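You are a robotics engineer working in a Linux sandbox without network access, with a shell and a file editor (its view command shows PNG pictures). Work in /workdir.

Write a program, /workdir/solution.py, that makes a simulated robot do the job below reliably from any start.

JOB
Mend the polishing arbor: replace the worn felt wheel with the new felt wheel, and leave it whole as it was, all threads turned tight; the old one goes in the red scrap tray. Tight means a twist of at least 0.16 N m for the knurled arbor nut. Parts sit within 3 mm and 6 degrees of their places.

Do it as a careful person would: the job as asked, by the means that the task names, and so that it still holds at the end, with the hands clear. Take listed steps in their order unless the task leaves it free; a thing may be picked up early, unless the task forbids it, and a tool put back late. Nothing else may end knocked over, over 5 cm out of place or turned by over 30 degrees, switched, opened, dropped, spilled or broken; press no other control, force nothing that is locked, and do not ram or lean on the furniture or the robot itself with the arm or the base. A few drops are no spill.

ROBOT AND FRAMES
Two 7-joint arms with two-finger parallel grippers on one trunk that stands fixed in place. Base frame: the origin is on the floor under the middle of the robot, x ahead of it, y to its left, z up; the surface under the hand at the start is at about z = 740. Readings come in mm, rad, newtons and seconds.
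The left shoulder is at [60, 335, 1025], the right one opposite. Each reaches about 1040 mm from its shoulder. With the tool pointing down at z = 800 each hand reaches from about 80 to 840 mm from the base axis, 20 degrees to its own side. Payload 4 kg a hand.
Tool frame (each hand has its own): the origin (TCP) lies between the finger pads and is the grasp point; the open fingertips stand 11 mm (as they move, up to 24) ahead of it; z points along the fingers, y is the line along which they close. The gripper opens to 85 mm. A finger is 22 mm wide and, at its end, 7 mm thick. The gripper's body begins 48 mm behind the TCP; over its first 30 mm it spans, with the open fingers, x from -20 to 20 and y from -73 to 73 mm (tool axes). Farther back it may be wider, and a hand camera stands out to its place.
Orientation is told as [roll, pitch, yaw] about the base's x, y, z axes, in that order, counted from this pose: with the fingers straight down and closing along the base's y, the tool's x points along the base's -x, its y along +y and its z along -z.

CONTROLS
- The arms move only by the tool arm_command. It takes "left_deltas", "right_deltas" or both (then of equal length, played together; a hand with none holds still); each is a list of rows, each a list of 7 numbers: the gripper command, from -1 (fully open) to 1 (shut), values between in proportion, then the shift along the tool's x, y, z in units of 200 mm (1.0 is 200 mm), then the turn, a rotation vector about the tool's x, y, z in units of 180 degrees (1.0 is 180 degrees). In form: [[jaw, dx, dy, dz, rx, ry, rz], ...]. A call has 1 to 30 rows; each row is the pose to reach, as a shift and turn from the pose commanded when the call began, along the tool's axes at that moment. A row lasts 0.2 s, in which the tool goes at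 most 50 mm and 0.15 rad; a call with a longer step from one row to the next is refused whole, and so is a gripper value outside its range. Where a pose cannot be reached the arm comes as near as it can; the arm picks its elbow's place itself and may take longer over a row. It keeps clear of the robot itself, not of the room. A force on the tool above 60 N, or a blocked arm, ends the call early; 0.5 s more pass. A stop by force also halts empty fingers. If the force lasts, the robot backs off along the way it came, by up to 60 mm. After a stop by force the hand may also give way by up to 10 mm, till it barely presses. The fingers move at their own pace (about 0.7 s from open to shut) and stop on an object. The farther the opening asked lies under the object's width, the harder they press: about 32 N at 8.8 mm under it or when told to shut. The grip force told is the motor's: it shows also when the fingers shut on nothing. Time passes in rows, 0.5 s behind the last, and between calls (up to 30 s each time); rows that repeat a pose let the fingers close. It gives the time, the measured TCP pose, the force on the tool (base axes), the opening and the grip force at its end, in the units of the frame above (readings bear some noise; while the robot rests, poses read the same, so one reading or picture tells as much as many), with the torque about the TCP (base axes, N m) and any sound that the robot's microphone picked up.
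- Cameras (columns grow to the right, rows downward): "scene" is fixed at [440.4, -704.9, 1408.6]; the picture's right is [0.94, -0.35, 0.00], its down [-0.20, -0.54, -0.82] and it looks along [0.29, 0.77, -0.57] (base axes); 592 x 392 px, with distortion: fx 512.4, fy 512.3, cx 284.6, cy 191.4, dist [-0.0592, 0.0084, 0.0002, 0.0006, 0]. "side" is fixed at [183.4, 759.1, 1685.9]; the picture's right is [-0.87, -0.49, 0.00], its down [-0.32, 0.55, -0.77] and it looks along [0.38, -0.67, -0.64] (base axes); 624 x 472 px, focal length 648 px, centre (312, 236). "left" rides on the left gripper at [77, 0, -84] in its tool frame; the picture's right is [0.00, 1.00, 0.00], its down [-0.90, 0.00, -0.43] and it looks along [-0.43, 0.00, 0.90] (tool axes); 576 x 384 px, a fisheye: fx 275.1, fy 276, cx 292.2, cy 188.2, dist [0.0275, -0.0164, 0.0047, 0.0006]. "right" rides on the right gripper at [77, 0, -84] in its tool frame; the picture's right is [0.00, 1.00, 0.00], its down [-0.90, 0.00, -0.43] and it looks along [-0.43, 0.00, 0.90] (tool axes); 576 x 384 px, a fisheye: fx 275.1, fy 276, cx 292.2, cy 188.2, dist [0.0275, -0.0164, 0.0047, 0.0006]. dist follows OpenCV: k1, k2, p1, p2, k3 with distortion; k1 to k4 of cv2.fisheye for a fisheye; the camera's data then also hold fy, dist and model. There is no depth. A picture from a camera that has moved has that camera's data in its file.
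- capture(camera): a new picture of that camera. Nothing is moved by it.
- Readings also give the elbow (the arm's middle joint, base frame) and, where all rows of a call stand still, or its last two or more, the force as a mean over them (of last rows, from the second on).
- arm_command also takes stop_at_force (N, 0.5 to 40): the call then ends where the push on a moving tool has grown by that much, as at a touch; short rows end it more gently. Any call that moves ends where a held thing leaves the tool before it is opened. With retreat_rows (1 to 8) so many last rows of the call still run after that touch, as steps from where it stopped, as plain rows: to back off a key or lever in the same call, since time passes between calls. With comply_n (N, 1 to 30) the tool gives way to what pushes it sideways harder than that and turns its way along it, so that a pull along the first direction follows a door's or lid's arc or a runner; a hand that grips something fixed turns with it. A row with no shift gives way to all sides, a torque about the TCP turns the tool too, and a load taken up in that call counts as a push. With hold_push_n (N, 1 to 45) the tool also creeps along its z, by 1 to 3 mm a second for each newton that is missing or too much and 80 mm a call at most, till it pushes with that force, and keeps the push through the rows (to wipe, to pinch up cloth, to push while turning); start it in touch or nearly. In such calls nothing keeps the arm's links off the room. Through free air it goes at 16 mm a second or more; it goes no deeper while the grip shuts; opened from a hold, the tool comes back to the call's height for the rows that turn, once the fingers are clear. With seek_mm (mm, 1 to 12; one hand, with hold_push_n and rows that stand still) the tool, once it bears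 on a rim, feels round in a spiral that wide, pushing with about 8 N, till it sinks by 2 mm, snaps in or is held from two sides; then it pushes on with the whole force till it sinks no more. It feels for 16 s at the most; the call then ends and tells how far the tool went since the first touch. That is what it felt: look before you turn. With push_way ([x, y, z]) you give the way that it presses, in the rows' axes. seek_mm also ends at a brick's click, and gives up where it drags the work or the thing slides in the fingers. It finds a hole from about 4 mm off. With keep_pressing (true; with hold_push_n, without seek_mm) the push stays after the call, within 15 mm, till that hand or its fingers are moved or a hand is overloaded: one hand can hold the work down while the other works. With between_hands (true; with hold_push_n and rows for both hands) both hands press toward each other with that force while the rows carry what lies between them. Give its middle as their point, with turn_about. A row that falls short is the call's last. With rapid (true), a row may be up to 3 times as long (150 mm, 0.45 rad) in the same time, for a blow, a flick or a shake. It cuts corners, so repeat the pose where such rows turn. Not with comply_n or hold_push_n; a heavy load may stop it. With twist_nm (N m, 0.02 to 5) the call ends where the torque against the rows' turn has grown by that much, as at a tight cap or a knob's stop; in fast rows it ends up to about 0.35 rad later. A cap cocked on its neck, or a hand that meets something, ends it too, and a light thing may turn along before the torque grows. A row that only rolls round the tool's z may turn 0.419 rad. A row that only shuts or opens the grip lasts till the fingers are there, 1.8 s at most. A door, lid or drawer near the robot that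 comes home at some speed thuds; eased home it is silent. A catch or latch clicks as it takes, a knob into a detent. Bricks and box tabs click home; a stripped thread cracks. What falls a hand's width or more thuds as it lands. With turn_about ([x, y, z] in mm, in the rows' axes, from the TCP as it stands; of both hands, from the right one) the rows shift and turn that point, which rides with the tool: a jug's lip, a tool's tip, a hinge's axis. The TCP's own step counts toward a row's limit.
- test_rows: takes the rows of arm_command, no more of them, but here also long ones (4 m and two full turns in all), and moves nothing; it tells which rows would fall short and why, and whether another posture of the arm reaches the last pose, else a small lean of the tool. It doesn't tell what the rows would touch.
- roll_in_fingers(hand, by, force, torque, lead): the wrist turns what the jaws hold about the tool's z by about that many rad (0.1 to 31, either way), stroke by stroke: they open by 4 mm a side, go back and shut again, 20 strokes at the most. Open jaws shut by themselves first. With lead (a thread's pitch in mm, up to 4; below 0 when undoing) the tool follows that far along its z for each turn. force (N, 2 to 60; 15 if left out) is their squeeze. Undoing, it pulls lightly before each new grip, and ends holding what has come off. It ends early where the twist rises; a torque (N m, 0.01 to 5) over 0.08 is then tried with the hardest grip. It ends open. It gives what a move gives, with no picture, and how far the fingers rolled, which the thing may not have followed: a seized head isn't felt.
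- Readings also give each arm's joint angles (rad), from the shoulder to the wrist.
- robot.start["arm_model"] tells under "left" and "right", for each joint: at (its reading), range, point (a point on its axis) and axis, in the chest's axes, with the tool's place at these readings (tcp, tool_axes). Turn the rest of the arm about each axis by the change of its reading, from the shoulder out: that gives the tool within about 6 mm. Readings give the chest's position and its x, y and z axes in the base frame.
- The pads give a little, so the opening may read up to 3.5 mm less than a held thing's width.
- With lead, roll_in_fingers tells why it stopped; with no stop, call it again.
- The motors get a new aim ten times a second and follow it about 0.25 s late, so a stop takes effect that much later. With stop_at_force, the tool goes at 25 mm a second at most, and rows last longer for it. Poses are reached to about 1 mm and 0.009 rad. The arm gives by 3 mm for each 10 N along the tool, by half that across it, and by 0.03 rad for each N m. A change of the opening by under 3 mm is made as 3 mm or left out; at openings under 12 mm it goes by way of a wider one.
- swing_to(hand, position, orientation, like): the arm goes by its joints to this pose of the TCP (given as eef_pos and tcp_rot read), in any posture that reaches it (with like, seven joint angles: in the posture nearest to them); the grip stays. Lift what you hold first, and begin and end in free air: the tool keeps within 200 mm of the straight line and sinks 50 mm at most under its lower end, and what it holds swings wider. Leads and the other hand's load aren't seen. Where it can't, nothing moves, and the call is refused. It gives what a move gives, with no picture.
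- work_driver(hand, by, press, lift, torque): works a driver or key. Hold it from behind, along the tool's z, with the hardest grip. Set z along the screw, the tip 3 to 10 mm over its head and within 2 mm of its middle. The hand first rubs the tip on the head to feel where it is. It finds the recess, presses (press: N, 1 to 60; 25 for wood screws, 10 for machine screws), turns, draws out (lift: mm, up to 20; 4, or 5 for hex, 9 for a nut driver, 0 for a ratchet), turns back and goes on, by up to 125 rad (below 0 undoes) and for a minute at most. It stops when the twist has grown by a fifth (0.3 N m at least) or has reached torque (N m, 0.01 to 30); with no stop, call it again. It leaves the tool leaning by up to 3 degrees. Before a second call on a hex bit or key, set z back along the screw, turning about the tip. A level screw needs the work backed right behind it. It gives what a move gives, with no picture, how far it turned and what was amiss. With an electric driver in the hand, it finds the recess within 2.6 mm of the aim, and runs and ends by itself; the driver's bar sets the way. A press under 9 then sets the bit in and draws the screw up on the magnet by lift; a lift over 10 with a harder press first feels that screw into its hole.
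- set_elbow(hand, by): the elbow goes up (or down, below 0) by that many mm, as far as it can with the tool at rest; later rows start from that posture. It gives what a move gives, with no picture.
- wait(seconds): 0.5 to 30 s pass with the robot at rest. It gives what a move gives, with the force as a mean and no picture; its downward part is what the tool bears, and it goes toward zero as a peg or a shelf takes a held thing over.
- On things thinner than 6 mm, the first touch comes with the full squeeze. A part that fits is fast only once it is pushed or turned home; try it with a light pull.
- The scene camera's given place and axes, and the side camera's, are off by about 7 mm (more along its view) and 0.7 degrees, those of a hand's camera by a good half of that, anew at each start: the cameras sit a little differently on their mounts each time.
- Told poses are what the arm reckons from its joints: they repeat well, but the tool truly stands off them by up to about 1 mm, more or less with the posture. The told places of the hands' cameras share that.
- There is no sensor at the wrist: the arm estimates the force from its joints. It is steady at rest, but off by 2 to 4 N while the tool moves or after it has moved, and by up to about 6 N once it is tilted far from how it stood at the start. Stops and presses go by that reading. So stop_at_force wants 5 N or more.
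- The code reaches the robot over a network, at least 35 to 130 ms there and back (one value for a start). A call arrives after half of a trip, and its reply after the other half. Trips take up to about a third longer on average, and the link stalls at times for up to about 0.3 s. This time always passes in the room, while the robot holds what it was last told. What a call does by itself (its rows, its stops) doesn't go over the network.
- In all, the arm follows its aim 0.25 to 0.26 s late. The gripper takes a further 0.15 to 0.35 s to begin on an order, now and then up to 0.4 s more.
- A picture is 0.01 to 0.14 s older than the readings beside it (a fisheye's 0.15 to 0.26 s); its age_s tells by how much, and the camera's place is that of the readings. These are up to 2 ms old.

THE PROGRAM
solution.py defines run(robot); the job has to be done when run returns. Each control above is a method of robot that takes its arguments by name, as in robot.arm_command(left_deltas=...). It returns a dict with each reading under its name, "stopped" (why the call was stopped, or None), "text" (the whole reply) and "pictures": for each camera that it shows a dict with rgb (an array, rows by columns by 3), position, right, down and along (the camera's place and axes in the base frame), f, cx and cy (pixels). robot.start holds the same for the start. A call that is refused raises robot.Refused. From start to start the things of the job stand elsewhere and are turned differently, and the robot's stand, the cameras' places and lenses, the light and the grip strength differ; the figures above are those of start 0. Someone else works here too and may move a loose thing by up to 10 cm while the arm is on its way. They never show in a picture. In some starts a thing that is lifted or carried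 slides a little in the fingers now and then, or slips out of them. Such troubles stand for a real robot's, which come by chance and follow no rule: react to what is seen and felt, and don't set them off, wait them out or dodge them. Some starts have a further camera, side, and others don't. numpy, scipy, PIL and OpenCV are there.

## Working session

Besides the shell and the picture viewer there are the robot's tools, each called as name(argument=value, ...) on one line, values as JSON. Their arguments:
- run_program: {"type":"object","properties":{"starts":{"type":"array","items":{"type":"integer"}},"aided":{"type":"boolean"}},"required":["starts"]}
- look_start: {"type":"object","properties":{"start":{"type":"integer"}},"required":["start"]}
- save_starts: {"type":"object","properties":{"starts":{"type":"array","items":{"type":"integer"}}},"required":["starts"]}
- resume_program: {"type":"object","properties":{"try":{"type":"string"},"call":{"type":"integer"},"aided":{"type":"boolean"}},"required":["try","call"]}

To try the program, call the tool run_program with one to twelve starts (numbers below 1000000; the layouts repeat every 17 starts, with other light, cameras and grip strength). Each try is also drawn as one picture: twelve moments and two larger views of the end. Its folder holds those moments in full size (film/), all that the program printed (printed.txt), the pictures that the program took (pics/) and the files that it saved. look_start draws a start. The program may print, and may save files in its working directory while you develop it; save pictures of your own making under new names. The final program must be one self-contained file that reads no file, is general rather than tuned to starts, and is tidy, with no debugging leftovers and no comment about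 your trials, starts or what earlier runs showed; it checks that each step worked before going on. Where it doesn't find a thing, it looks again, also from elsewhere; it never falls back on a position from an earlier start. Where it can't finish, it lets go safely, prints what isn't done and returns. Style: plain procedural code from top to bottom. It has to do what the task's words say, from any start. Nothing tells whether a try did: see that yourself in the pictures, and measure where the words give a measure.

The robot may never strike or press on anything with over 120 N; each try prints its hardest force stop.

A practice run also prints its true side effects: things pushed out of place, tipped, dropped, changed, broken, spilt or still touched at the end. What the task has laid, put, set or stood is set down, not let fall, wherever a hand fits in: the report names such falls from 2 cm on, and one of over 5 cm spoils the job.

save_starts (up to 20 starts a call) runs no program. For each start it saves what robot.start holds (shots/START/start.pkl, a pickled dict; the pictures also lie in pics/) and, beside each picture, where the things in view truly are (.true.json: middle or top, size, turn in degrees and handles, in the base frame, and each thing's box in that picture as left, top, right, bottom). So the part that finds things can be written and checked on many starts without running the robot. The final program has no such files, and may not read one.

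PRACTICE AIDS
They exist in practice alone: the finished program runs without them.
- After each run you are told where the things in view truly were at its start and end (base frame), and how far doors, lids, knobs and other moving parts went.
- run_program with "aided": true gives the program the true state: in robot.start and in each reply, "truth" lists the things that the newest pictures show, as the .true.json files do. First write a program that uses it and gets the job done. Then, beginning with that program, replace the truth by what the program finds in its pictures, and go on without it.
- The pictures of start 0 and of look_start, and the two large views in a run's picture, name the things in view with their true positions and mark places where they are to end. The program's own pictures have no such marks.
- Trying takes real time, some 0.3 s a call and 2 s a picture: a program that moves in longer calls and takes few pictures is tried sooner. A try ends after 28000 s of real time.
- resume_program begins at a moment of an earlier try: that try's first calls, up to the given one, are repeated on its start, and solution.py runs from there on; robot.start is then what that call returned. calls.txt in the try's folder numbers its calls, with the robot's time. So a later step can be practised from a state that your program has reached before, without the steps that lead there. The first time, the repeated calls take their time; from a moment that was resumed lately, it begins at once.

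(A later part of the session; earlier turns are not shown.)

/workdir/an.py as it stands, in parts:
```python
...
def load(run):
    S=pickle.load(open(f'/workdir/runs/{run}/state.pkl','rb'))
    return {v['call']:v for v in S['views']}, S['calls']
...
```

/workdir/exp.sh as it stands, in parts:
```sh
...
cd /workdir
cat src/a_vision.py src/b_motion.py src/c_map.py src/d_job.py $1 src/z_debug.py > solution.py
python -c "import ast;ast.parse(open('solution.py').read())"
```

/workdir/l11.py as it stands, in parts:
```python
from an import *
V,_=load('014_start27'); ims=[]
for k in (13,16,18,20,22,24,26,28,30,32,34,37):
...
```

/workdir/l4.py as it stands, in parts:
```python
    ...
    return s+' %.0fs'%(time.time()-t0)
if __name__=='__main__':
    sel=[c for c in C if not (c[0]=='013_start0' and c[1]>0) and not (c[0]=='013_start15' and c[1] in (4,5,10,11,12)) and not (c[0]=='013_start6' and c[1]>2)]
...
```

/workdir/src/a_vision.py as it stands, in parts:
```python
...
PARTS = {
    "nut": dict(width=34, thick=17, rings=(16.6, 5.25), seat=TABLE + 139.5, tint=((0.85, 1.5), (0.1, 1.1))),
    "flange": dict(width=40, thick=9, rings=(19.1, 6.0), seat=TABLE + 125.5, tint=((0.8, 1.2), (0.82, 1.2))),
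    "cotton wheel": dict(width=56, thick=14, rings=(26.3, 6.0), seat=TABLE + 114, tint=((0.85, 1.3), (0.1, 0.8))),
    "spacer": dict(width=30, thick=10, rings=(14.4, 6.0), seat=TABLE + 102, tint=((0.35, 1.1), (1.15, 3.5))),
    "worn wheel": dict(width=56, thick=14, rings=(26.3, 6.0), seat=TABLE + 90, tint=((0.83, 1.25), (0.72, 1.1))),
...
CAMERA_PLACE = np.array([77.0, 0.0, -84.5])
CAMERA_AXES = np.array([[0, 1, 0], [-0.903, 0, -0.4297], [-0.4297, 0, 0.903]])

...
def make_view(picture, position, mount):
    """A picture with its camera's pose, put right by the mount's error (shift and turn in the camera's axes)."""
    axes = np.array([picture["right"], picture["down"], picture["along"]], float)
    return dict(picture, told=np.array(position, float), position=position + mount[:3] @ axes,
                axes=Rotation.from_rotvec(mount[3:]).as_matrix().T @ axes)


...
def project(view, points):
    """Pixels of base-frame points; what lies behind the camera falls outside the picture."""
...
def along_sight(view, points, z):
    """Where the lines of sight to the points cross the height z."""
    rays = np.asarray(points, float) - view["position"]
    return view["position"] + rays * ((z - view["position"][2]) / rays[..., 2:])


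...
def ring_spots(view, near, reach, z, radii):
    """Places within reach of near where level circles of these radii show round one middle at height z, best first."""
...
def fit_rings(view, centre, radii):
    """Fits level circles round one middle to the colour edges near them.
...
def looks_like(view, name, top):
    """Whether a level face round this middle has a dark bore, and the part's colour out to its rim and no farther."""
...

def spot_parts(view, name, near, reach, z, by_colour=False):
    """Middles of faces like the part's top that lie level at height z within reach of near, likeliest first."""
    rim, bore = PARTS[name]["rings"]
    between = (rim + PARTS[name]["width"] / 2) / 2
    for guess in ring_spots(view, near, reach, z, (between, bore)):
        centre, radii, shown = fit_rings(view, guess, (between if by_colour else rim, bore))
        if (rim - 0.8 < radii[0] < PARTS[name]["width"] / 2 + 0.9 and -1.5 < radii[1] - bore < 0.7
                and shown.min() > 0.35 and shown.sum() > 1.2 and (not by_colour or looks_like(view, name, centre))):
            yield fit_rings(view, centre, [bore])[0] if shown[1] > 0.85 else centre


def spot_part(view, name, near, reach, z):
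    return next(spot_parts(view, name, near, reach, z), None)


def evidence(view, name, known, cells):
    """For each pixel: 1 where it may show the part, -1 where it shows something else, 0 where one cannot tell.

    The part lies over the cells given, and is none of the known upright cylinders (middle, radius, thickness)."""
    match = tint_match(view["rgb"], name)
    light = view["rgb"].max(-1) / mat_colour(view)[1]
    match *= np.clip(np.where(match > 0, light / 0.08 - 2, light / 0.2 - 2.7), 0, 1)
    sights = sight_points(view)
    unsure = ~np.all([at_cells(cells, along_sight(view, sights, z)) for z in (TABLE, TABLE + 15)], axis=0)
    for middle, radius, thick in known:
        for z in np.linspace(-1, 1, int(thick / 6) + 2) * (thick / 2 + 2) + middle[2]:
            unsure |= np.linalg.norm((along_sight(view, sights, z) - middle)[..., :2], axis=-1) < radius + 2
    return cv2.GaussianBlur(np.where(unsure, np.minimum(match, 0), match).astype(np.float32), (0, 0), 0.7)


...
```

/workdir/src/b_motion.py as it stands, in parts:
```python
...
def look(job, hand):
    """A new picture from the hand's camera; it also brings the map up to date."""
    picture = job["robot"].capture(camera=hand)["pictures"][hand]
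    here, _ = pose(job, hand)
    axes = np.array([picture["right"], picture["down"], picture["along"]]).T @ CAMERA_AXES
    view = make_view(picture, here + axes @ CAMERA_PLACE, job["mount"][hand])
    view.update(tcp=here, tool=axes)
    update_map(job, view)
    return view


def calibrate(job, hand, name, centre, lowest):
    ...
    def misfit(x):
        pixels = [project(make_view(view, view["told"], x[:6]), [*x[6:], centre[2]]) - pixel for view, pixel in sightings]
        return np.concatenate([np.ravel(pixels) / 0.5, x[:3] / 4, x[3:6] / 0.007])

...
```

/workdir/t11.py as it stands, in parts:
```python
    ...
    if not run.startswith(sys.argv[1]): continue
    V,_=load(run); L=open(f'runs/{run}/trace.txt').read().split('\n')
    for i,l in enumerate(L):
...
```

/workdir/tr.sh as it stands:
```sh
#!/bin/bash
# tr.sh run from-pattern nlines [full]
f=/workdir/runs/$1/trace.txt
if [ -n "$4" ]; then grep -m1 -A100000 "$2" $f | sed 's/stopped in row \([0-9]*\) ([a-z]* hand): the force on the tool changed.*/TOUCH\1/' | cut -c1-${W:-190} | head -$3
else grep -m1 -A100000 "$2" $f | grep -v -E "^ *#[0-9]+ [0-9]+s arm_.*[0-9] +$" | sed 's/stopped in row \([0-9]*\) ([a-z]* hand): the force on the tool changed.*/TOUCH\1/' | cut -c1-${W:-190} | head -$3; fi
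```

```bash
cd /workdir && ./tr.sh 014_start5 "^fit(nut" 130 1 | cut -c1-200 | grep -v "^ *#[0-9]* [0-9]*s arm_ r .*g0.[01] *$" | head -90
```

```text
fit(nut)
  pick_up(nut, right)
    find_part(right, nut)
      #274 capture right arbor flange [550.0, 0.0, 865.0] t0
      spot_loose(nut) -> [438.59, 23.2, 748.5]
    -> True
    plan_grip(nut, right) -> (right,[0.0, 0.0, -0.0])
    #275 716s arm_ r [437.7, 23.4, 810.8] [0.003, 0.0, -0.005] F[0.4, -1.5, 0.8] Tz0.15 o52.1 g0.0 {'stop_at_force': '14.00'}  
    #276 capture right 
    spot_part(nut, [438.59, 23.2, 748.5], 10, 757.00) -> [438.37, 22.68, 757.0]
    grip(right, nut, [438.37, 22.68, 748.5], [0.0, 0.0, -0.0])
      #277 718s arm_ r [438.7, 21.9, 785.6] [0.002, 0.002, 0.003] F[1.8, -0.2, 1.1] Tz0.07 o52.1 g0.0 {'stop_at_force': '14.00'}  
      #278 719s arm_ r [438.5, 23.1, 785.9] [0.002, 0.002, -0.005] F[1.6, -0.6, 0.4] Tz0.17 o52.1 g0.2 {'stop_at_force': '14.00'}  
      #279 721s arm_ r [438.2, 23.3, 771.5] [0.005, 0.0, 0.005] F[2.2, -1.0, 1.9] Tz0.06 o52.1 g0.2 {'stop_at_force': '8'} STOP TOUCH6
    -> False
  pick_up(nut, right)
    find_part(right, nut)
      #284 capture right knurled arbor nut [455.0, 72.0, 748.0] t0
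      spot_loose(nut) -> [455.56, 72.55, 748.5]
    -> True
    plan_grip(nut, right) -> (right,[0.0, 0.0, -0.0])
    #286 735s arm_ r [455.9, 72.6, 810.3] [-0.004, 0.002, -0.003] F[-0.5, -0.1, 0.5] Tz0.15 o52.1 g0.1 {'stop_at_force': '14.00'}  
    #287 capture right 
    spot_part(nut, [455.56, 72.55, 748.5], 10, 757.00) -> [455.23, 72.13, 757.0]
    grip(right, nut, [455.23, 72.13, 748.5], [0.0, 0.0, -0.0])
      #288 738s arm_ r [455.1, 72.2, 786.5] [0.0, -0.004, 0.002] F[-0.1, 0.0, 0.6] Tz0.15 o52.1 g0.0 {'stop_at_force': '14.00'}  
      #289 740s arm_ r [455.4, 72.4, 765.2] [0.0, -0.004, 0.002] F[-0.5, 0.0, 1.3] Tz0.09 o52.1 g0.1 {'stop_at_force': '8'}  
      #290 741s arm_ r [455.5, 72.3, 765.3] [0.0, -0.004, 0.002] F[-0.3, -0.5, 0.9] Tz0.06 o34.1 g37.3   
    -> True
    measure_load(right)
      #291 capture right knurled arbor nut [455.0, 72.0, 749.0] t0
      spot_part(nut, [455.23, 72.13, 757.0], 8, 757.00) -> [454.9, 72.23, 757.0]
    -> ([-0.33, 0.1, 0.0],16.50)
    #292 743s arm_ r [455.3, 71.7, 799.7] [0.0, -0.004, 0.002] F[-0.5, 1.3, -2.4] Tz0.11 o34.1 g36.9   
  -> right
  put_on(nut, 9.00)
    over_spindle(nut)
      #293 745s arm_ r [455.9, 71.6, 925.3] [0.003, 0.003, 0.002] F[1.8, 0.4, -2.3] Tz0.03 o34.1 g37.1   
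      #294 746s arm_ r [550.8, -0.1, 924.9] [0.003, -0.006, -0.002] F[-1.7, -0.7, -1.4] Tz0.08 o34.1 g37.2   
      #295 747s arm_ r [550.6, 0.1, 917.8] [-0.004, -0.007, 0.001] F[-1.9, -0.4, 0.1] Tz0.14 o34.1 g36.7 {'stop_at_force': '14.00'}  
      measure_load(right)
        #296 capture right knurled arbor nut [549.0, 0.0, 901.0] t0
        spot_part(nut, [550.05, -0.03, 909.5], 8, 909.50) -> [550.01, 0.04, 909.5]
      -> ([-0.04, 0.07, 0.0],16.50)
    -> True
    lower(right, [550.65, 0.12, 905.3], [0.0, -0.0, 0.0])
      #297 750s arm_ r [550.6, -0.2, 905.2] [0.0, -0.005, 0.002] F[-2.3, -0.8, 0.8] Tz0.2 o34.1 g36.6 {'stop_at_force': '6'} STOP TOUCH7
    -> -0.10
    let_go(right, nut)
  -> True
  feel_height(nut)
    lower(right, [550.05, 0.05, 912.13], [0.0, -0.0, 0.0])
      #302 756s arm_ r [550.0, -0.0, 921.1] [0.0, 0.004, 0.002] F[-1.3, 0.2, 0.9] Tz0.0 o17.5 g0.2 {'stop_at_force': '6'} STOP TOUCH4
      #303 757s arm_ r [549.9, 0.1, 921.1] [0.0, 0.004, 0.002] F[-1.1, 0.6, 0.6] Tz-0.01 o17.5 g0.2 {'stop_at_force': '6'} STOP TOUCH3
    -> 8.97
  -> 8.97
screw_down()
  #306 762s arm_ r [549.8, 0.3, 905.2] [0.002, 0.0, -1.003] F[-1.2, 0.1, 2.4] Tz0.06 o49.9 g0.0 {'stop_at_force': '14.00'}  
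  roll_nut(1, 0.32)
    #307 786s roll r [549.8, 0.1, 903.7] [0.007, 0.003, 2.138] F[-1.6, -1.6, -1.3] Tz0.16 o50.9 g0.1 {'by': '6.28', 'lead': '1.50', 'force': '30', 'torque': '0.32'}  fingers rolled: 6.283 st
  #308 791s arm_ r [550.4, -0.6, 904.1] [0.009, -0.004, -1.405] F[-0.4, -0.7, -0.5] Tz0.12 o50.9 g0.0 {'stop_at_force': '14.00'}  
  #309 792s arm_ r [550.3, 0.3, 903.3] [0.0, 0.009, -1.0] F[-2.3, -1.0, -0.2] Tz0.11 o50.9 g0.0 {'stop_at_force': '14.00'}  
  #310 794s arm_ r [550.2, 0.4, 903.4] [0.003, -0.003, -1.002] F[-1.9, -0.7, -0.8] Tz0.1 o50.9 g0.1 {'stop_at_force': '14.00'}  
  roll_nut(1, 0.32)
    #311 817s roll r [550.1, -0.2, 901.9] [0.004, 0.001, 2.14] F[-0.2, -0.7, -0.2] Tz0.08 o50.9 g0.1 {'by': '6.28', 'lead': '1.50', 'force': '30', 'torque': '0.32'}  fingers rolled: 6.283 st
  #312 822s arm_ r [549.6, -0.5, 901.8] [0.003, -0.002, -1.41] F[0.5, 0.5, -0.4] Tz0.1 o50.9 g0.0 {'stop_at_force': '14.00'}  
  #313 824s arm_ r [550.1, 0.2, 902.4] [0.0, 0.002, -1.002] F[0.1, 0.9, 1.2] Tz0.05 o50.9 g0.0 {'stop_at_force': '14.00'}  
  roll_nut(1, 0.32)
    #314 847s roll r [549.9, 0.1, 901.0] [-0.005, -0.002, 2.136] F[-0.1, -0.3, -1.1] Tz0.0 o50.9 g0.2 {'by': '6.28', 'lead': '1.50', 'force': '30', 'torque': '0.32'}  fingers rolled: 6.283 s
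  #315 852s arm_ r [549.7, 0.3, 900.1] [-0.004, -0.004, -1.401] F[0.6, 1.4, -0.1] Tz0.13 o50.9 g0.1 {'stop_at_force': '14.00'}  
  #316 854s arm_ r [550.7, 0.5, 900.9] [0.003, 0.002, -1.007] F[0.2, 1.2, 0.8] Tz-0.01 o50.9 g0.0 {'stop_at_force': '14.00'}  
  #317 855s arm_ r [549.9, -0.5, 901.1] [0.003, 0.002, -1.0] F[0.9, 1.4, 0.8] Tz0.08 o50.9 g0.1 {'stop_at_force': '14.00'}  
  #318 856s arm_ r [550.3, 0.5, 900.0] [-0.002, -0.005, -1.0] F[0.7, 1.1, 0.9] Tz0.06 o50.9 g0.1 {'stop_at_force': '14.00'}  
  #319 857s arm_ r [549.4, -0.6, 901.2] [-0.004, 0.007, -1.0] F[0.3, 0.8, -0.9] Tz0.02 o50.9 g0.1 {'stop_at_force': '14.00'}  
  #320 858s arm_ r [550.3, 0.4, 900.2] [-0.002, -0.005, -1.0] F[-0.4, 0.4, 0.0] Tz0.07 o50.9 g0.1 {'stop_at_force': '14.00'}  
  roll_nut(1, 0.32)
    #321 882s roll r [550.1, -0.0, 898.5] [0.005, 0.004, 2.14] F[0.0, -1.5, 1.5] Tz0.12 o50.9 g0.0 {'by': '6.28', 'lead': '1.50', 'force': '30', 'torque': '0.32'}  fingers rolled: 6.283 stro
  #322 887s arm_ r [550.6, -0.6, 899.5] [0.007, 0.003, -1.407] F[0.2, -1.8, -0.2] Tz0.06 o50.9 g0.1 {'stop_at_force': '14.00'}  
  #323 889s arm_ r [550.0, -0.4, 898.6] [-0.001, -0.002, -1.004] F[1.2, -1.1, -0.3] Tz0.05 o50.9 g0.1 {'stop_at_force': '14.00'}  
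  roll_nut(1, 0.32)
    #324 912s roll r [550.0, -0.3, 897.1] [0.004, -0.007, 2.143] F[-0.7, 0.5, 0.2] Tz0.11 o50.9 g0.1 {'by': '6.28', 'lead': '1.50', 'force': '30', 'torque': '0.32'}  fingers rolled: 6.283 st
  #325 917s arm_ r [550.2, -0.4, 897.3] [0.004, -0.003, -1.407] F[0.3, -1.2, -0.3] Tz0.05 o50.9 g0.1 {'stop_at_force': '14.00'}  
  #326 918s arm_ r [550.1, 0.7, 898.1] [0.0, -0.002, -1.002] F[-0.2, -0.6, 0.7] Tz0.01 o50.9 g0.1 {'stop_at_force': '14.00'}  
  #327 920s arm_ r [549.7, -0.7, 898.0] [-0.002, -0.002, -1.002] F[-0.2, -0.5, 1.2] Tz0.08 o50.9 g0.0 {'stop_at_force': '14.00'}  
  #328 921s arm_ r [549.9, 0.3, 896.9] [-0.002, -0.002, -1.002] F[-0.2, -1.2, 1.4] Tz0.13 o50.9 g0.1 {'stop_at_force': '14.00'}  
  roll_nut(1, 0.32)
    #329 945s roll r [549.9, -0.1, 895.9] [-0.006, -0.009, 2.149] F[-1.3, -0.6, -0.7] Tz0.09 o50.9 g0.1 {'by': '6.28', 'lead': '1.50', 'force': '30', 'torque': '0.32'}  fingers rolled: 6.283
  #330 949s arm_ r [549.9, 0.2, 895.3] [-0.001, -0.003, -1.414] F[0.0, 0.0, 1.0] Tz0.08 o50.9 g0.1 {'stop_at_force': '14.00'}  
  #331 951s arm_ r [550.5, 0.2, 896.6] [-0.004, -0.004, -1.0] F[-0.6, -0.4, 1.3] Tz0.07 o50.9 g0.1 {'stop_at_force': '14.00'}  
  roll_nut(1, 0.32)
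```

```bash
cd /workdir && cat > sub.py <<'EOF'
def sub(p,pairs):
    s=open(p).read()
    for old,new in pairs:
        if isinstance(old,tuple):
            a=s.index(old[0]); b=s.index(old[1],a) if old[1] else len(s); s=s[:a]+new+s[b:]
        else:
            assert s.count(old)==1,(p,old,s.count(old)); s=s.replace(old,new)
    open(p,'w').write(s)
EOF
python - <<'EOF'
from sub import sub
sub('src/a_vision.py',[
(('def spot_parts(','def evidence('),'''def spot_parts(view, name, near, reach, z, by_colour=False):
    """Middles of faces like the part's top that lie level at height z within reach of near, clearest first.

    A camera that is not calibrated yet may stand nearer or farther than told, so other heights are tried too."""
    (rim, bore), radius = PARTS[name]["rings"], PARTS[name]["width"] / 2
    found = []
    for level in [z] if view["calibrated"] else z + np.arange(-21, 22, 7):
        for guess in ring_spots(view, along_sight(view, [*near[:2], z], level), reach, level, ((rim + radius) / 2, bore)):
            centre, radii, shown = fit_rings(view, guess, ((rim + radius) / 2 if by_colour else rim, bore))
            if (rim - 0.8 < radii[0] < radius + 0.9 and -1.5 < radii[1] - bore < 0.7 and shown.min() > 0.35
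                    and shown.sum() > 1.2 and (not by_colour or looks_like(view, name, centre))):
                found.append((shown.sum(), fit_rings(view, centre, [bore])[0] if shown[1] > 0.85 else centre))
    return [along_sight(view, centre, z) for _, centre in sorted(found, key=lambda each: -each[0])]


def spot_part(view, name, near, reach, z):
    return next(iter(spot_parts(view, name, near, reach, z)), None)


'''),
])
sub('src/b_motion.py',[
('view.update(tcp=here, tool=axes)','view.update(tcp=here, tool=axes, calibrated=hand in job["calibrated"])'),
('x[:3] / 4, x[3:6] / 0.007]','x[:6] / MOUNT_ERROR]'),
])
sub('src/a_vision.py',[('CAMERA_AXES = ','MOUNT_ERROR = np.array([3, 3, 7, 0.007, 0.007, 0.007])\nCAMERA_AXES = ')])
EOF
cat > l13.py <<'EOF'
from loc import *
import multiprocessing as mp
# replays the calibrations of saved runs with an extra error of the camera along its view
def replay(V,ks,name,centre,extra):
    sight=[]
    for k in ks:
        v=V[k]; told=v['told']+extra*np.array(v['along'])
        w=make_view(v,told,np.zeros(6)); w['calibrated']=False
        s=spot_part(w,name,centre,30,centre[2])
        if s is not None: sight.append((w,project(w,s)))
    def misfit(x):
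        pixels = [project(make_view(view, view["told"], x[:6]), [*x[6:], centre[2]]) - pixel for view, pixel in sight]
        return np.concatenate([np.ravel(pixels) / 0.5, x[:6] / MOUNT_ERROR])
    if len(sight)<3: return 'n%d'%len(sight)
    b=least_squares(misfit, [*np.zeros(6), *centre[:2]], x_scale=[1, 1, 1, 0.003, 0.003, 0.003, 1, 1], loss="soft_l1")
    return 'n%d z%.1f xy%s med%.2f max%.1f'%(len(sight),b.x[2]+extra,b.x[6:].round(1),np.median(np.abs(b.fun[:-6])),np.abs(b.fun[:-6]).max())
def one(run):
    import re
    V,_=load(run); L=open(f'runs/{run}/trace.txt').read().split('\n'); out=[]; done=set()
    for i,l in enumerate(L):
        m=re.match(r'\s*calibrate\((\w+), ([a-z ]+), \[(.*?)\]',l)
        if m and m.group(1) not in done:
            done.add(m.group(1))
            ks=[int(x.split()[0][1:]) for x in L[i:i+80] if ' capture ' in x][:10]
            c=np.array(eval(m.group(3)))
            out.append('%s %s '%(run,m.group(1)[0])+' | '.join(replay(V,ks,m.group(2),c,e) for e in ((0,-6,20) if run=='014_start27' else (0,-14,14))))
    return '\n'.join(out)
if __name__=='__main__':
    with mp.Pool(2) as P:
        for s in P.imap(one,['014_start%d'%k for k in (27,3,5,12,13,18,19,21,23,24,28,29)]): print(s,flush=True)
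EOF
OMP_NUM_THREADS=1 OPENBLAS_NUM_THREADS=1 timeout 570 python l13.py
```

```text
014_start27 r n10 z-9.8 xy[ 699.9 -100.5] med0.39 max2.1 | n10 z-9.6 xy[ 700.  -100.4] med0.50 max2.1 | n2
014_start3 r n10 z2.2 xy[ 700.5 -100.6] med0.21 max1.2 | n10 z2.2 xy[ 700.5 -100.6] med0.21 max1.2 | n10 z2.3 xy[ 700.5 -100.6] med0.23 max1.1
014_start3 l n10 z-1.9 xy[518.1 -25.9] med0.24 max0.4 | n10 z-2.7 xy[518.1 -25.9] med0.23 max0.5 | n10 z-1.5 xy[518.1 -25.9] med0.25 max0.5
014_start5 r n10 z8.6 xy[550.   0.] med0.31 max1.8 | n10 z8.6 xy[550.   0.] med0.31 max1.8 | n10 z8.7 xy[550.  -0.] med0.46 max1.6
014_start5 l n10 z0.4 xy[470.  134.3] med0.10 max0.4 | n10 z-0.1 xy[470.1 134.3] med0.15 max0.4 | n10 z1.1 xy[470.  134.3] med0.08 max0.5
014_start12 r n10 z-3.5 xy[649.5 -99.6] med0.37 max0.7 | n10 z-3.6 xy[649.6 -99.6] med0.36 max0.7 | n10 z-3.4 xy[649.6 -99.6] med0.37 max0.9
014_start12 l n10 z-2.3 xy[ 470.7 -154.6] med0.26 max0.8 | n10 z-3.2 xy[ 470.7 -154.6] med0.29 max0.8 | n10 z-1.8 xy[ 470.6 -154.6] med0.28 max0.9
014_start13 r n10 z-1.8 xy[650.2   0.1] med0.50 max1.3 | n10 z-1.9 xy[650.2   0.1] med0.50 max1.3 | n10 z-1.8 xy[650.2   0.1] med0.50 max1.4
014_start13 l n10 z7.1 xy[454.5  69.6] med0.15 max0.7 | n10 z6.9 xy[454.5  69.6] med0.16 max0.7 | n10 z7.9 xy[454.4  69.6] med0.22 max0.6
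014_start18 r n10 z3.7 xy[ 599.4 -100.9] med0.27 max1.4 | n10 z3.7 xy[ 599.4 -100.9] med0.26 max1.3 | n10 z3.7 xy[ 599.4 -100.9] med0.24 max1.4
014_start18 l n10 z5.2 xy[502.8  55.3] med0.16 max0.5 | n10 z5.0 xy[502.8  55.3] med0.18 max0.5 | n10 z6.1 xy[502.8  55.3] med0.17 max0.5
014_start19 r n10 z3.0 xy[ 649.8 -100.4] med0.24 max1.2 | n10 z3.0 xy[ 649.8 -100.4] med0.25 max1.2 | n10 z3.0 xy[ 649.8 -100.4] med0.23 max1.2
014_start19 l n10 z3.9 xy[452.2 -90.2] med0.14 max0.6 | n10 z3.7 xy[452.2 -90.2] med0.15 max0.6 | n10 z4.8 xy[452.2 -90.2] med0.17 max0.6
014_start21 r n10 z7.0 xy[ 650.2 -150.2] med0.31 max1.6 | n10 z7.0 xy[ 650.2 -150.1] med0.31 max1.6 | n10 z7.1 xy[ 650.2 -150.2] med0.33 max1.6
014_start21 l n10 z-9.1 xy[468.9 -74.4] med0.19 max0.5 | n10 z-10.1 xy[469.  -74.4] med0.16 max0.5 | n10 z-9.0 xy[468.9 -74.4] med0.19 max0.5
014_start23 r n10 z-1.1 xy[ 649.9 -150.5] med0.41 max1.5 | n10 z-1.2 xy[ 649.9 -150.5] med0.37 max1.4 | n10 z-1.0 xy[ 649.9 -150.5] med0.46 max1.4
014_start23 l n10 z-8.9 xy[472.1 -73.3] med0.17 max0.8 | n10 z-9.9 xy[472.2 -73.4] med0.21 max0.8 | n10 z-8.8 xy[472.1 -73.3] med0.15 max0.8
014_start24 r n10 z-1.9 xy[ 699.6 -100.4] med0.35 max1.0 | n10 z-2.0 xy[ 699.6 -100.4] med0.37 max1.0 | n10 z-1.9 xy[ 699.6 -100.4] med0.34 max1.0
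014_start24 l n10 z-0.2 xy[502.2 -40.8] med0.13 max0.6 | n10 z-0.8 xy[502.2 -40.8] med0.16 max0.6 | n10 z0.4 xy[502.2 -40.8] med0.12 max0.6
014_start28 r n10 z-1.8 xy[ 700.  -150.1] med0.18 max1.8 | n10 z-1.9 xy[ 700.  -150.1] med0.19 max1.8 | n10 z-1.8 xy[ 700.  -150.1] med0.18 max1.7
014_start28 l n10 z1.4 xy[517.6 -74.1] med0.16 max0.4 | n10 z0.9 xy[517.6 -74.1] med0.21 max0.5 | n10 z2.1 xy[517.5 -74.1] med0.20 max0.5
014_start29 r n10 z3.1 xy[649.7 -99.8] med0.38 max1.3 | n10 z3.1 xy[649.7 -99.8] med0.37 max1.4 | n10 z3.3 xy[649.8 -99.8] med0.22 max1.1
014_start29 l n10 z-8.8 xy[ 470.8 -153.7] med0.22 max0.6 | n10 z-9.8 xy[ 470.8 -153.7] med0.20 max0.6 | n10 z-8.7 xy[ 470.8 -153.7] med0.23 max0.6
```

```bash
cd /workdir; ls; cat build.sh exp.sh; wc -l src/*.py
```

```text
__pycache__
an.py
build.sh
dev.py
drops.py
e1.py
e2.py
exp.sh
l1.py
l10.py
l11.py
l12.py
l13.py
l2.py
l3.py
l4.py
l5.py
l6.py
l7.py
l8.py
l9.py
lib.py
loc.py
mont.py
old
pics
runs
shots
solution.py
src
start0
sub.py
summ.py
t0.py
t1.py
t10.py
t11.py
t12.py
t13.py
t2.py
t3.py
t4.py
t5.py
t6.py
t7.py
t8.py
t9.py
tr.sh
v
#!/bin/bash
cd /workdir
cat src/a_vision.py src/b_motion.py src/c_map.py src/d_job.py > lib.py
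if [ "$1" = final ]; then cp lib.py solution.py; else cat lib.py src/z_debug.py > solution.py; fi
python -m pyflakes lib.py 2>/dev/null; python -c "import ast;ast.parse(open('solution.py').read())"; wc -l solution.py
#!/bin/bash
# usage: exp.sh file  -> solution = lib + experiment + debug
cd /workdir
cat src/a_vision.py src/b_motion.py src/c_map.py src/d_job.py $1 src/z_debug.py > solution.py
python -c "import ast;ast.parse(open('solution.py').read())"
  347 src/a_vision.py
  182 src/b_motion.py
  185 src/c_map.py
  568 src/d_job.py
   74 src/z_debug.py
 1356 total
```

```bash
cd /workdir; cat src/a_vision.py
```

```text
"""Mends the polishing arbor: swaps the worn felt wheel for the new one and tightens the nut again."""

import cv2
import numpy as np
from scipy.optimize import least_squares
from scipy.spatial.transform import Rotation

# ---------------------------------------------------------------- measures (mm, rad, N, N m)

TABLE = 740.0
SPINDLE_TOP = TABLE + 145
PLATE_TOP = TABLE + 10
TRAY_FLOOR = TABLE + 4
TRAY_RIM = TABLE + 30
TRAVEL = TABLE + 185            # with the TCP this high, what it holds passes over the arbor
OVERVIEW = TABLE + 320          # with the TCP this high, the hand passes over the leaflet
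PITCH = 1.5
THREAD_LENGTH = 9.0
TWIST = 0.32                    # aimed at: twice what counts as tight, as the reading is rough
NUT_YAW = -1.0
KNURL = 11.5                    # the thickness of the nut without the collar on its underside
GUARD = 14.0                    # a push of this much means that the hand has met something
GIVE = 0.3                      # the arm gives by this many mm for each newton along the tool
TRIES = 12

# Width, thickness, the radii of the top face's rim and bore, the height of the middle on the arbor,
# and the ranges of red over green and of blue over green in the part's colour.
PARTS = {
    "nut": dict(width=34, thick=17, rings=(16.6, 5.25), seat=TABLE + 139.5, tint=((0.85, 1.5), (0.1, 1.1))),
    "flange": dict(width=40, thick=9, rings=(19.1, 6.0), seat=TABLE + 125.5, tint=((0.8, 1.2), (0.82, 1.2))),
    "cotton wheel": dict(width=56, thick=14, rings=(26.3, 6.0), seat=TABLE + 114, tint=((0.85, 1.3), (0.1, 0.8))),
    "spacer": dict(width=30, thick=10, rings=(14.4, 6.0), seat=TABLE + 102, tint=((0.35, 1.1), (1.15, 3.5))),
    "worn wheel": dict(width=56, thick=14, rings=(26.3, 6.0), seat=TABLE + 90, tint=((0.83, 1.25), (0.72, 1.1))),
    "new wheel": dict(width=56, thick=14, rings=(26.3, 6.0), seat=TABLE + 90, tint=((0.8, 1.2), (0.78, 1.15))),
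}
# What stays on the arbor. Radius, foot and top of the spindle, the lower spacer and the sisal wheel;
# length, width and top of the bearing block and the base plate.
ARBOR_ROUNDS = ((7, TABLE + 42, SPINDLE_TOP), (15, TABLE + 73, TABLE + 83), (28, TABLE + 59, TABLE + 73))
ARBOR_BOXES = (((54, 66), TABLE + 42), ((88, 126), PLATE_TOP))
TRAY_INSIDE = (136, 106)

SIDE = {"left": 1, "right": -1}
SHOULDER = {hand: np.array([60.0, 335.0 * side, 1025.0]) for hand, side in SIDE.items()}
ARM_REACH = 731.0               # shoulder to wrist
HAND_LENGTH = 310.0             # wrist to TCP
FULL_OPENING = 85.0
TIP_GAP = 2.0                   # the fingertips stay this far above what a part lies on
LEANS = (-0.66, 0.91)           # the hand can lean this far by the table: a quarter turn in all
ROLLING_YAW = 1.2               # with this yaw it leans sideways to its arm
POSTURE = [-0.3, 0.3, -0.9, 1.4, 0.25, 1.6, 2.5]      # joint angles that are far from their limits
CAMERA_PLACE = np.array([77.0, 0.0, -84.5])
MOUNT_ERROR = np.array([3, 3, 7, 0.007, 0.007, 0.007])
CAMERA_AXES = np.array([[0, 1, 0], [-0.903, 0, -0.4297], [-0.4297, 0, 0.903]])

CELL = 2.0                      # the map of the bench
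MAP_X = np.arange(150, 1100, CELL)
MAP_Y = np.arange(-650, 650, CELL)
UP = np.array([0.0, 0.0, 1.0])
UPRIGHT = np.zeros(3)

# Where a hand looks from for a thing: ahead of and left of where it is thought to be, and how high.
VIEWPOINTS = ((0, 0, TRAVEL), (0, -110, OVERVIEW), (0, 110, OVERVIEW), (-130, 0, OVERVIEW), (-130, -250, OVERVIEW),
              (60, -250, OVERVIEW), (-260, 0, OVERVIEW), (-130, 250, OVERVIEW), (60, 250, OVERVIEW))
WIDE_VIEWPOINTS = tuple((ahead, left, OVERVIEW) for ahead, left in (
    (150, -400), (-130, -400), (-130, -130), (-130, 130), (-130, 400), (150, 400)))
CLOSE_VIEWPOINTS = ((0, 170, TRAVEL), (-70, 100, TRAVEL), (30, 0, TRAVEL), (-70, -100, TRAVEL), (0, -170, TRAVEL))


class Stuck(Exception):
    """The job cannot go on."""


# ---------------------------------------------------------------- pictures

def make_view(picture, position, mount):
    """A picture with its camera's pose, put right by the mount's error (shift and turn in the camera's axes)."""
    axes = np.array([picture["right"], picture["down"], picture["along"]], float)
    return dict(picture, told=np.array(position, float), position=position + mount[:3] @ axes,
                axes=Rotation.from_rotvec(mount[3:]).as_matrix().T @ axes)


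def lens(view, angle):
    """How far from the picture's middle, in focal lengths, a ray at this angle to the camera's axis lands."""
    k = view.get("dist", np.zeros(5))
    if view.get("model") == "fisheye":
        return angle * np.polyval([*k[3::-1], 1], angle ** 2)
    t = np.tan(np.minimum(angle, 1.0))
    return t * np.polyval([*k[1::-1], 1], t ** 2)


def project(view, points):
    """Pixels of base-frame points; what lies behind the camera falls outside the picture."""
    q = (np.asarray(points, float) - view["position"]) @ view["axes"].T
    side = np.maximum(np.hypot(q[..., 0], q[..., 1]), 1e-9)
    angle = np.arctan2(side, q[..., 2])
    pixels = (lens(view, angle) / side)[..., None] * q[..., :2] * [view["f"], view.get("fy", view["f"])]
    limit = 1.08 if view.get("model") == "fisheye" else 0.95
    return np.where((angle < limit)[..., None], pixels + [view["cx"], view["cy"]], -100.0)


def sight_points(view):
    """For each pixel, a base-frame point on its line of sight."""
    v, u = np.indices(view["rgb"].shape[:2])
    x, y = (u - view["cx"]) / view["f"], (v - view["cy"]) / view.get("fy", view["f"])
    out, angles = np.maximum(np.hypot(x, y), 1e-9), np.linspace(0, 1.3, 100)
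    angle = np.interp(out, lens(view, angles), angles)
    return view["position"] + np.stack([x, y, out / np.tan(angle)], -1) @ view["axes"]


def colours(view, points):
    """Colours at a 2-D array of base-frame points, and which of the points are in the picture."""
    pixels = project(view, points).astype(np.float32)
    rows, cols = view["rgb"].shape[:2]
    inside = ((pixels >= 0) & (pixels <= [cols - 1, rows - 1])).all(-1)
    rgb = cv2.remap(view["rgb"].astype(np.float32), pixels, None, cv2.INTER_CUBIC, borderMode=cv2.BORDER_REPLICATE)
    return np.clip(rgb, 0, 255), inside


def level_grid(xs, ys, z):
    x, y = np.meshgrid(xs, ys, indexing="ij")
    return np.stack([x, y, np.full(x.shape, float(z))], -1)


def along_sight(view, points, z):
    """Where the lines of sight to the points cross the height z."""
    rays = np.asarray(points, float) - view["position"]
    return view["position"] + rays * ((z - view["position"][2]) / rays[..., 2:])


def slant(view, points):
    """How far the lines of sight to the points go sideways for each mm that they go down."""
    rays = points - view["position"]
    return np.linalg.norm(rays[..., :2], axis=-1) / -rays[..., 2]


def mat_colour(view):
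    """The colour that the bench's green mat has in this picture."""
    rgb = view["rgb"][::4, ::4].reshape(-1, 3).astype(float)
    green = (rgb[:, 1] > 1.3 * rgb[:, 0]) & (rgb[:, 1] > 1.08 * rgb[:, 2]) & (rgb[:, 1] > 70)
    return np.median(rgb[green], axis=0) if green.sum() > 50 else np.array([70.0, 155.0, 125.0])


def is_mat(rgb, mat):
    r, g, b = np.moveaxis(rgb, -1, 0)
    hue = (g - b) / np.maximum(g - r, 1) - (mat[1] - mat[2]) / (mat[1] - mat[0])
    depth = (g - r) / (g + 8)
    return (hue > -0.14) & (hue < 0.4) & (((depth > 0.33) & (g > 0.33 * mat[1])) | ((depth > 0.12) & (g > 0.7 * mat[1])))


def is_yellow(rgb):
    r, g, b = np.moveaxis(rgb, -1, 0)
    return (r > 60) & (g > 0.72 * r) & (g < 1.1 * r) & (b < 0.65 * g)


def is_red(rgb):
    r, g, b = np.moveaxis(rgb, -1, 0)
    return (r > 50) & (g < 0.75 * r) & (b < 0.75 * r) & (b > 0.8 * g - 10)


def ring_spots(view, near, reach, z, radii):
    """Places within reach of near where level circles of these radii show round one middle at height z, best first."""
    step = 0.5 if reach <= 40 else 1.0
    span = np.arange(-reach - max(radii) - 4, reach + max(radii) + 4, step)
    grid = level_grid(near[0] + span, near[1] + span, z)
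    rgb, inside = colours(view, grid)
    rgb = cv2.GaussianBlur(np.sqrt(rgb), (0, 0), 0.7 / step)
    gx, gy = np.gradient(rgb, step, axis=(0, 1))
    xx, yy, xy = (gx * gx).sum(-1), (gy * gy).sum(-1), (gx * gy).sum(-1)
    weight = inside / (xx + yy + 0.15)
    size = int((max(radii) + 3) / step)
    kx, ky = np.mgrid[-size:size + 1, -size:size + 1] * step
    bands = [np.exp(-0.5 * ((np.hypot(kx, ky) - radius) / 0.8) ** 2) for radius in radii]
    band, twice = np.mean([b / b.sum() for b in bands], axis=0), 2 * np.arctan2(ky, kx)
    score = (cv2.filter2D((xx - yy) * weight, -1, band * np.cos(twice), borderType=cv2.BORDER_CONSTANT)
             + cv2.filter2D(2 * xy * weight, -1, band * np.sin(twice), borderType=cv2.BORDER_CONSTANT))
    score[np.linalg.norm(grid[..., :2] - np.asarray(near)[:2], axis=-1) > reach] = 0
    peaks = (score == cv2.dilate(score, np.ones((int(9 / step), int(9 / step))))) & (score > 0.25)
    return list(grid[peaks][np.argsort(-score[peaks])][:8])


def fit_rings(view, centre, radii):
    """Fits level circles round one middle to the colour edges near them.

    Gives the middle, the radii and the share of each circle that shows."""
    count = 72
    turn = np.tile(np.linspace(0, 2 * np.pi, count, endpoint=False), len(radii))
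    spokes = np.stack([np.cos(turn), np.sin(turn), 0 * turn], -1)
    design = np.column_stack([spokes[:, :2], np.repeat(np.eye(len(radii)), count, axis=0)])
    centre, radii = np.array(centre, float), np.array(radii, float)
    pixel = np.linalg.norm(centre - view["position"]) / view["f"]
    for width in (1.2, 0.8, 0.6, 0.6):
        offsets = np.linspace(-1, 1, 33) * (width + 1.8 * pixel)
        rgb, inside = colours(view, centre + spokes[:, None] * (np.repeat(radii, count)[:, None] + offsets)[..., None])
        rgb = cv2.GaussianBlur(rgb, (7, 1), 1.5, sigmaY=0.01)
        slope = np.linalg.norm(np.gradient(rgb, offsets, axis=1), axis=-1) * pixel
        best = np.argmax(slope * np.exp(-0.5 * (offsets / (width + pixel)) ** 2), axis=1)
        around = np.abs(offsets - offsets[best][:, None]) < 1.2 * pixel
        peak = (slope * around).max(1)
        weights = around * np.maximum(slope - 0.6 * peak[:, None], 1e-6)
        edge = (weights * offsets).sum(1) / weights.sum(1)
        trust = np.clip(inside.all(1) * (peak - 4) / 12, 1e-3, 1)
        change = np.zeros(design.shape[1])
        for scale in (3, 2, 1, 0.6, 0.5, 0.5):
            w = np.sqrt(trust) / (1 + ((edge - design @ change) / (scale * pixel)) ** 2)
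            change = np.linalg.lstsq(design * w[:, None], edge * w, rcond=None)[0]
        centre[:2] += change[:2]
        radii += change[2:]
    shown = (np.abs(edge - design @ change) < 0.8 * pixel + 0.1) & (trust > 0.2)
    return centre, radii, shown.reshape(len(radii), count).mean(1)


def sample(image, pixels):
    return cv2.remap(image.astype(np.float32), pixels.astype(np.float32), None, cv2.INTER_LINEAR)


def rim_pixels(view, middles, axes, radius, thick, outline):
    """Pixels round the outline of a disc, or round the face that it shows, for each of these middles and axes."""
    across = np.cross(axes, [0.36, 0.48, 0.8])
    across /= np.linalg.norm(across, axis=-1, keepdims=True)
    turn = np.linspace(0, 2 * np.pi, 24, endpoint=False)[:, None]
    spokes = across[:, None] * np.cos(turn) + np.cross(axes, across)[:, None] * np.sin(turn)
    sight = (view["position"] - middles)[:, None]
    face = np.sign((axes[:, None] * sight).sum(-1))
    if outline:
        face = face * np.sign(radius - (spokes * sight).sum(-1))
    return project(view, middles[:, None] + radius * spokes + face[..., None] * axes[:, None] * thick / 2)


def tint_match(rgb, name):
    """From 1 for colours well within the part's tint to -1 for those well outside of it."""
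    ratios = (rgb[..., ::2] + 3.0) / (rgb[..., 1:2] + 3.0)
    low, high = np.transpose(PARTS[name]["tint"])
    return np.clip(np.minimum(ratios - low, high - ratios).min(-1) / 0.08, -1, 1)


def looks_like(view, name, top):
    """Whether a level face round this middle has a dark bore, and the part's colour out to its rim and no farther."""
    (rim, bore), thick, mat = PARTS[name]["rings"], PARTS[name]["thick"], mat_colour(view)[1]
    hole, face, edge, beyond = (
        sample(view["rgb"], rim_pixels(view, top[None] - UP * thick / 2, UP[None], *ring))[0]
        for ring in ((bore - 3, thick, False), ((rim + bore) / 2, thick, False), (rim - 3, thick, False),
                     (PARTS[name]["width"] / 2 + 3, thick + 4, True)))
    within, outside = (np.mean((tint_match(rgb, name) > 0) & (rgb.max(-1) > 0.2 * mat)) for rgb in (edge, beyond))
    light = np.median(face[:, 1]) > min(1.17 * mat, 225)
    return (within - outside > 0.55 and np.median(hole.max(-1)) < 0.85 * np.median(face.max(-1))
            and name != ("worn wheel" if light else "new wheel"))


def spot_parts(view, name, near, reach, z, by_colour=False):
    """Middles of faces like the part's top that lie level at height z within reach of near, clearest first.

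    A camera that is not calibrated yet may stand nearer or farther than told, so other heights are tried too."""
    (rim, bore), radius = PARTS[name]["rings"], PARTS[name]["width"] / 2
    found = []
    for level in [z] if view["calibrated"] else z + np.arange(-21, 22, 7):
        for guess in ring_spots(view, along_sight(view, [*near[:2], z], level), reach, level, ((rim + radius) / 2, bore)):
            centre, radii, shown = fit_rings(view, guess, ((rim + radius) / 2 if by_colour else rim, bore))
            if (rim - 0.8 < radii[0] < radius + 0.9 and -1.5 < radii[1] - bore < 0.7 and shown.min() > 0.35
                    and shown.sum() > 1.2 and (not by_colour or looks_like(view, name, centre))):
                found.append((shown.sum(), fit_rings(view, centre, [bore])[0] if shown[1] > 0.85 else centre))
    return [along_sight(view, centre, z) for _, centre in sorted(found, key=lambda each: -each[0])]


def spot_part(view, name, near, reach, z):
    return next(iter(spot_parts(view, name, near, reach, z)), None)


def evidence(view, name, known, cells):
    """For each pixel: 1 where it may show the part, -1 where it shows something else, 0 where one cannot tell.

    The part lies over the cells given, and is none of the known upright cylinders (middle, radius, thickness)."""
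    match = tint_match(view["rgb"], name)
    light = view["rgb"].max(-1) / mat_colour(view)[1]
    match *= np.clip(np.where(match > 0, light / 0.08 - 2, light / 0.2 - 2.7), 0, 1)
    sights = sight_points(view)
    unsure = ~np.all([at_cells(cells, along_sight(view, sights, z)) for z in (TABLE, TABLE + 15)], axis=0)
    for middle, radius, thick in known:
        for z in np.linspace(-1, 1, int(thick / 6) + 2) * (thick / 2 + 2) + middle[2]:
            unsure |= np.linalg.norm((along_sight(view, sights, z) - middle)[..., :2], axis=-1) < radius + 2
    return cv2.GaussianBlur(np.where(unsure, np.minimum(match, 0), match).astype(np.float32), (0, 0), 0.7)


def edge_strength(view):
    """For each pixel: from 0 where the colour is even to 1 on a sharp edge."""
    rgb = cv2.GaussianBlur(np.sqrt(view["rgb"].astype(np.float32)), (0, 0), 1.0)
    slope = np.sqrt(np.square(np.gradient(rgb, axis=(0, 1))).sum((0, -1)))
    return slope / (slope + 0.6)


def likely_places(views, matches, name, cells):
    """Places just above these cells where the pictures agree on a patch of the part's size, likeliest first."""
    grid = level_grid(MAP_X, MAP_Y, TABLE + 14)
    votes = sum(np.maximum(sample(match, project(view, grid)), 0) for view, match in zip(views, matches))
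    size = PARTS[name]["width"] / CELL / 3
    votes = cells * (cv2.GaussianBlur(votes, (0, 0), size) - 1.3 * cv2.GaussianBlur(votes, (0, 0), 2.5 * size))
    peaks = (votes == cv2.dilate(votes, disc(20))) & (votes > 0.02)
    return grid[peaks][np.argsort(-votes[peaks])][:5]


def half_height(name, axes):
    """How far the lowest point of the part's disc lies under its middle."""
    rise = np.abs(axes[..., 2])
    return PARTS[name]["width"] / 2 * np.sqrt(np.maximum(1 - rise ** 2, 0)) + disc_thickness(name) / 2 * rise


def disc_thickness(name):
    return KNURL if name == "nut" else PARTS[name]["thick"]


def fit_disc(views, matches, name, guess):
    """Fits the part, in any pose, to the colours and edges in the pictures.

    Gives how well its colour fills that outline and no more (1 at best), its middle and its axis."""
    random = np.random.default_rng(0)
    radius, bore, thick = PARTS[name]["width"] / 2, PARTS[name]["rings"][1], disc_thickness(name)
    pictures = [(view, match, edge_strength(view)) for view, match in zip(views, matches)
                if colours(view, guess[None, None])[1].all() and slant(view, guess) < 1.3]
    count = max(len(pictures), 3)
    middles, axes = guess[None], UP[None]
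    for spread in np.geomspace(12, 0.3, 14):
        picks = random.integers(len(middles), size=600)
        middles = np.vstack([middles, middles[picks] + random.normal(0, spread, (600, 3))])
        axes = np.vstack([axes, axes[picks] + random.normal(0, spread / 10, (600, 3))])
        axes /= np.linalg.norm(axes, axis=-1, keepdims=True)
        middles[:, 2] = np.maximum(middles[:, 2], TABLE - 3 + half_height(name, axes))
        filled, drawn = np.zeros((2, len(middles)))
        for view, match, edge in pictures:
            for margin in (-3.5, -1.2, 2.0):
                seen = sample(match, rim_pixels(view, middles, axes, radius + margin, thick + 2 * margin, True))
                filled += (seen / 2 if margin < 0 else -np.maximum(seen, 0)).mean(1) / count
            for ring, outline in ((radius, True), (radius - 0.5, False), (bore, False)):
                drawn += sample(edge, rim_pixels(view, middles, axes, ring, thick, outline)).mean(1) / (3 * count)
        best = np.argsort(-filled - 2 * drawn)[:40]
        middles, axes, filled = middles[best], axes[best], filled[best]
    return filled[0], middles[0], axes[0]


def collar_is_up(views, middle):
    """Whether the nut's bore opens above the face of its knurl, which shows as a shift when seen at a slant."""
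    heights = []
    for view in views:
        rim, bore = PARTS["nut"]["rings"]
        face, _, shown = fit_rings(view, middle + UP * KNURL / 2, [rim])
        away = (face - view["position"]) * [1, 1, 0] / (view["position"][2] - face[2])
        if shown[0] > 0.7 and np.linalg.norm(away) > 0.3:
            heights.append((fit_rings(view, face + 2.7 * away, [bore])[0] - face) @ away / (away @ away))
    return len(heights) > 0 and np.median(heights) > (PARTS["nut"]["thick"] - KNURL) / 2
```

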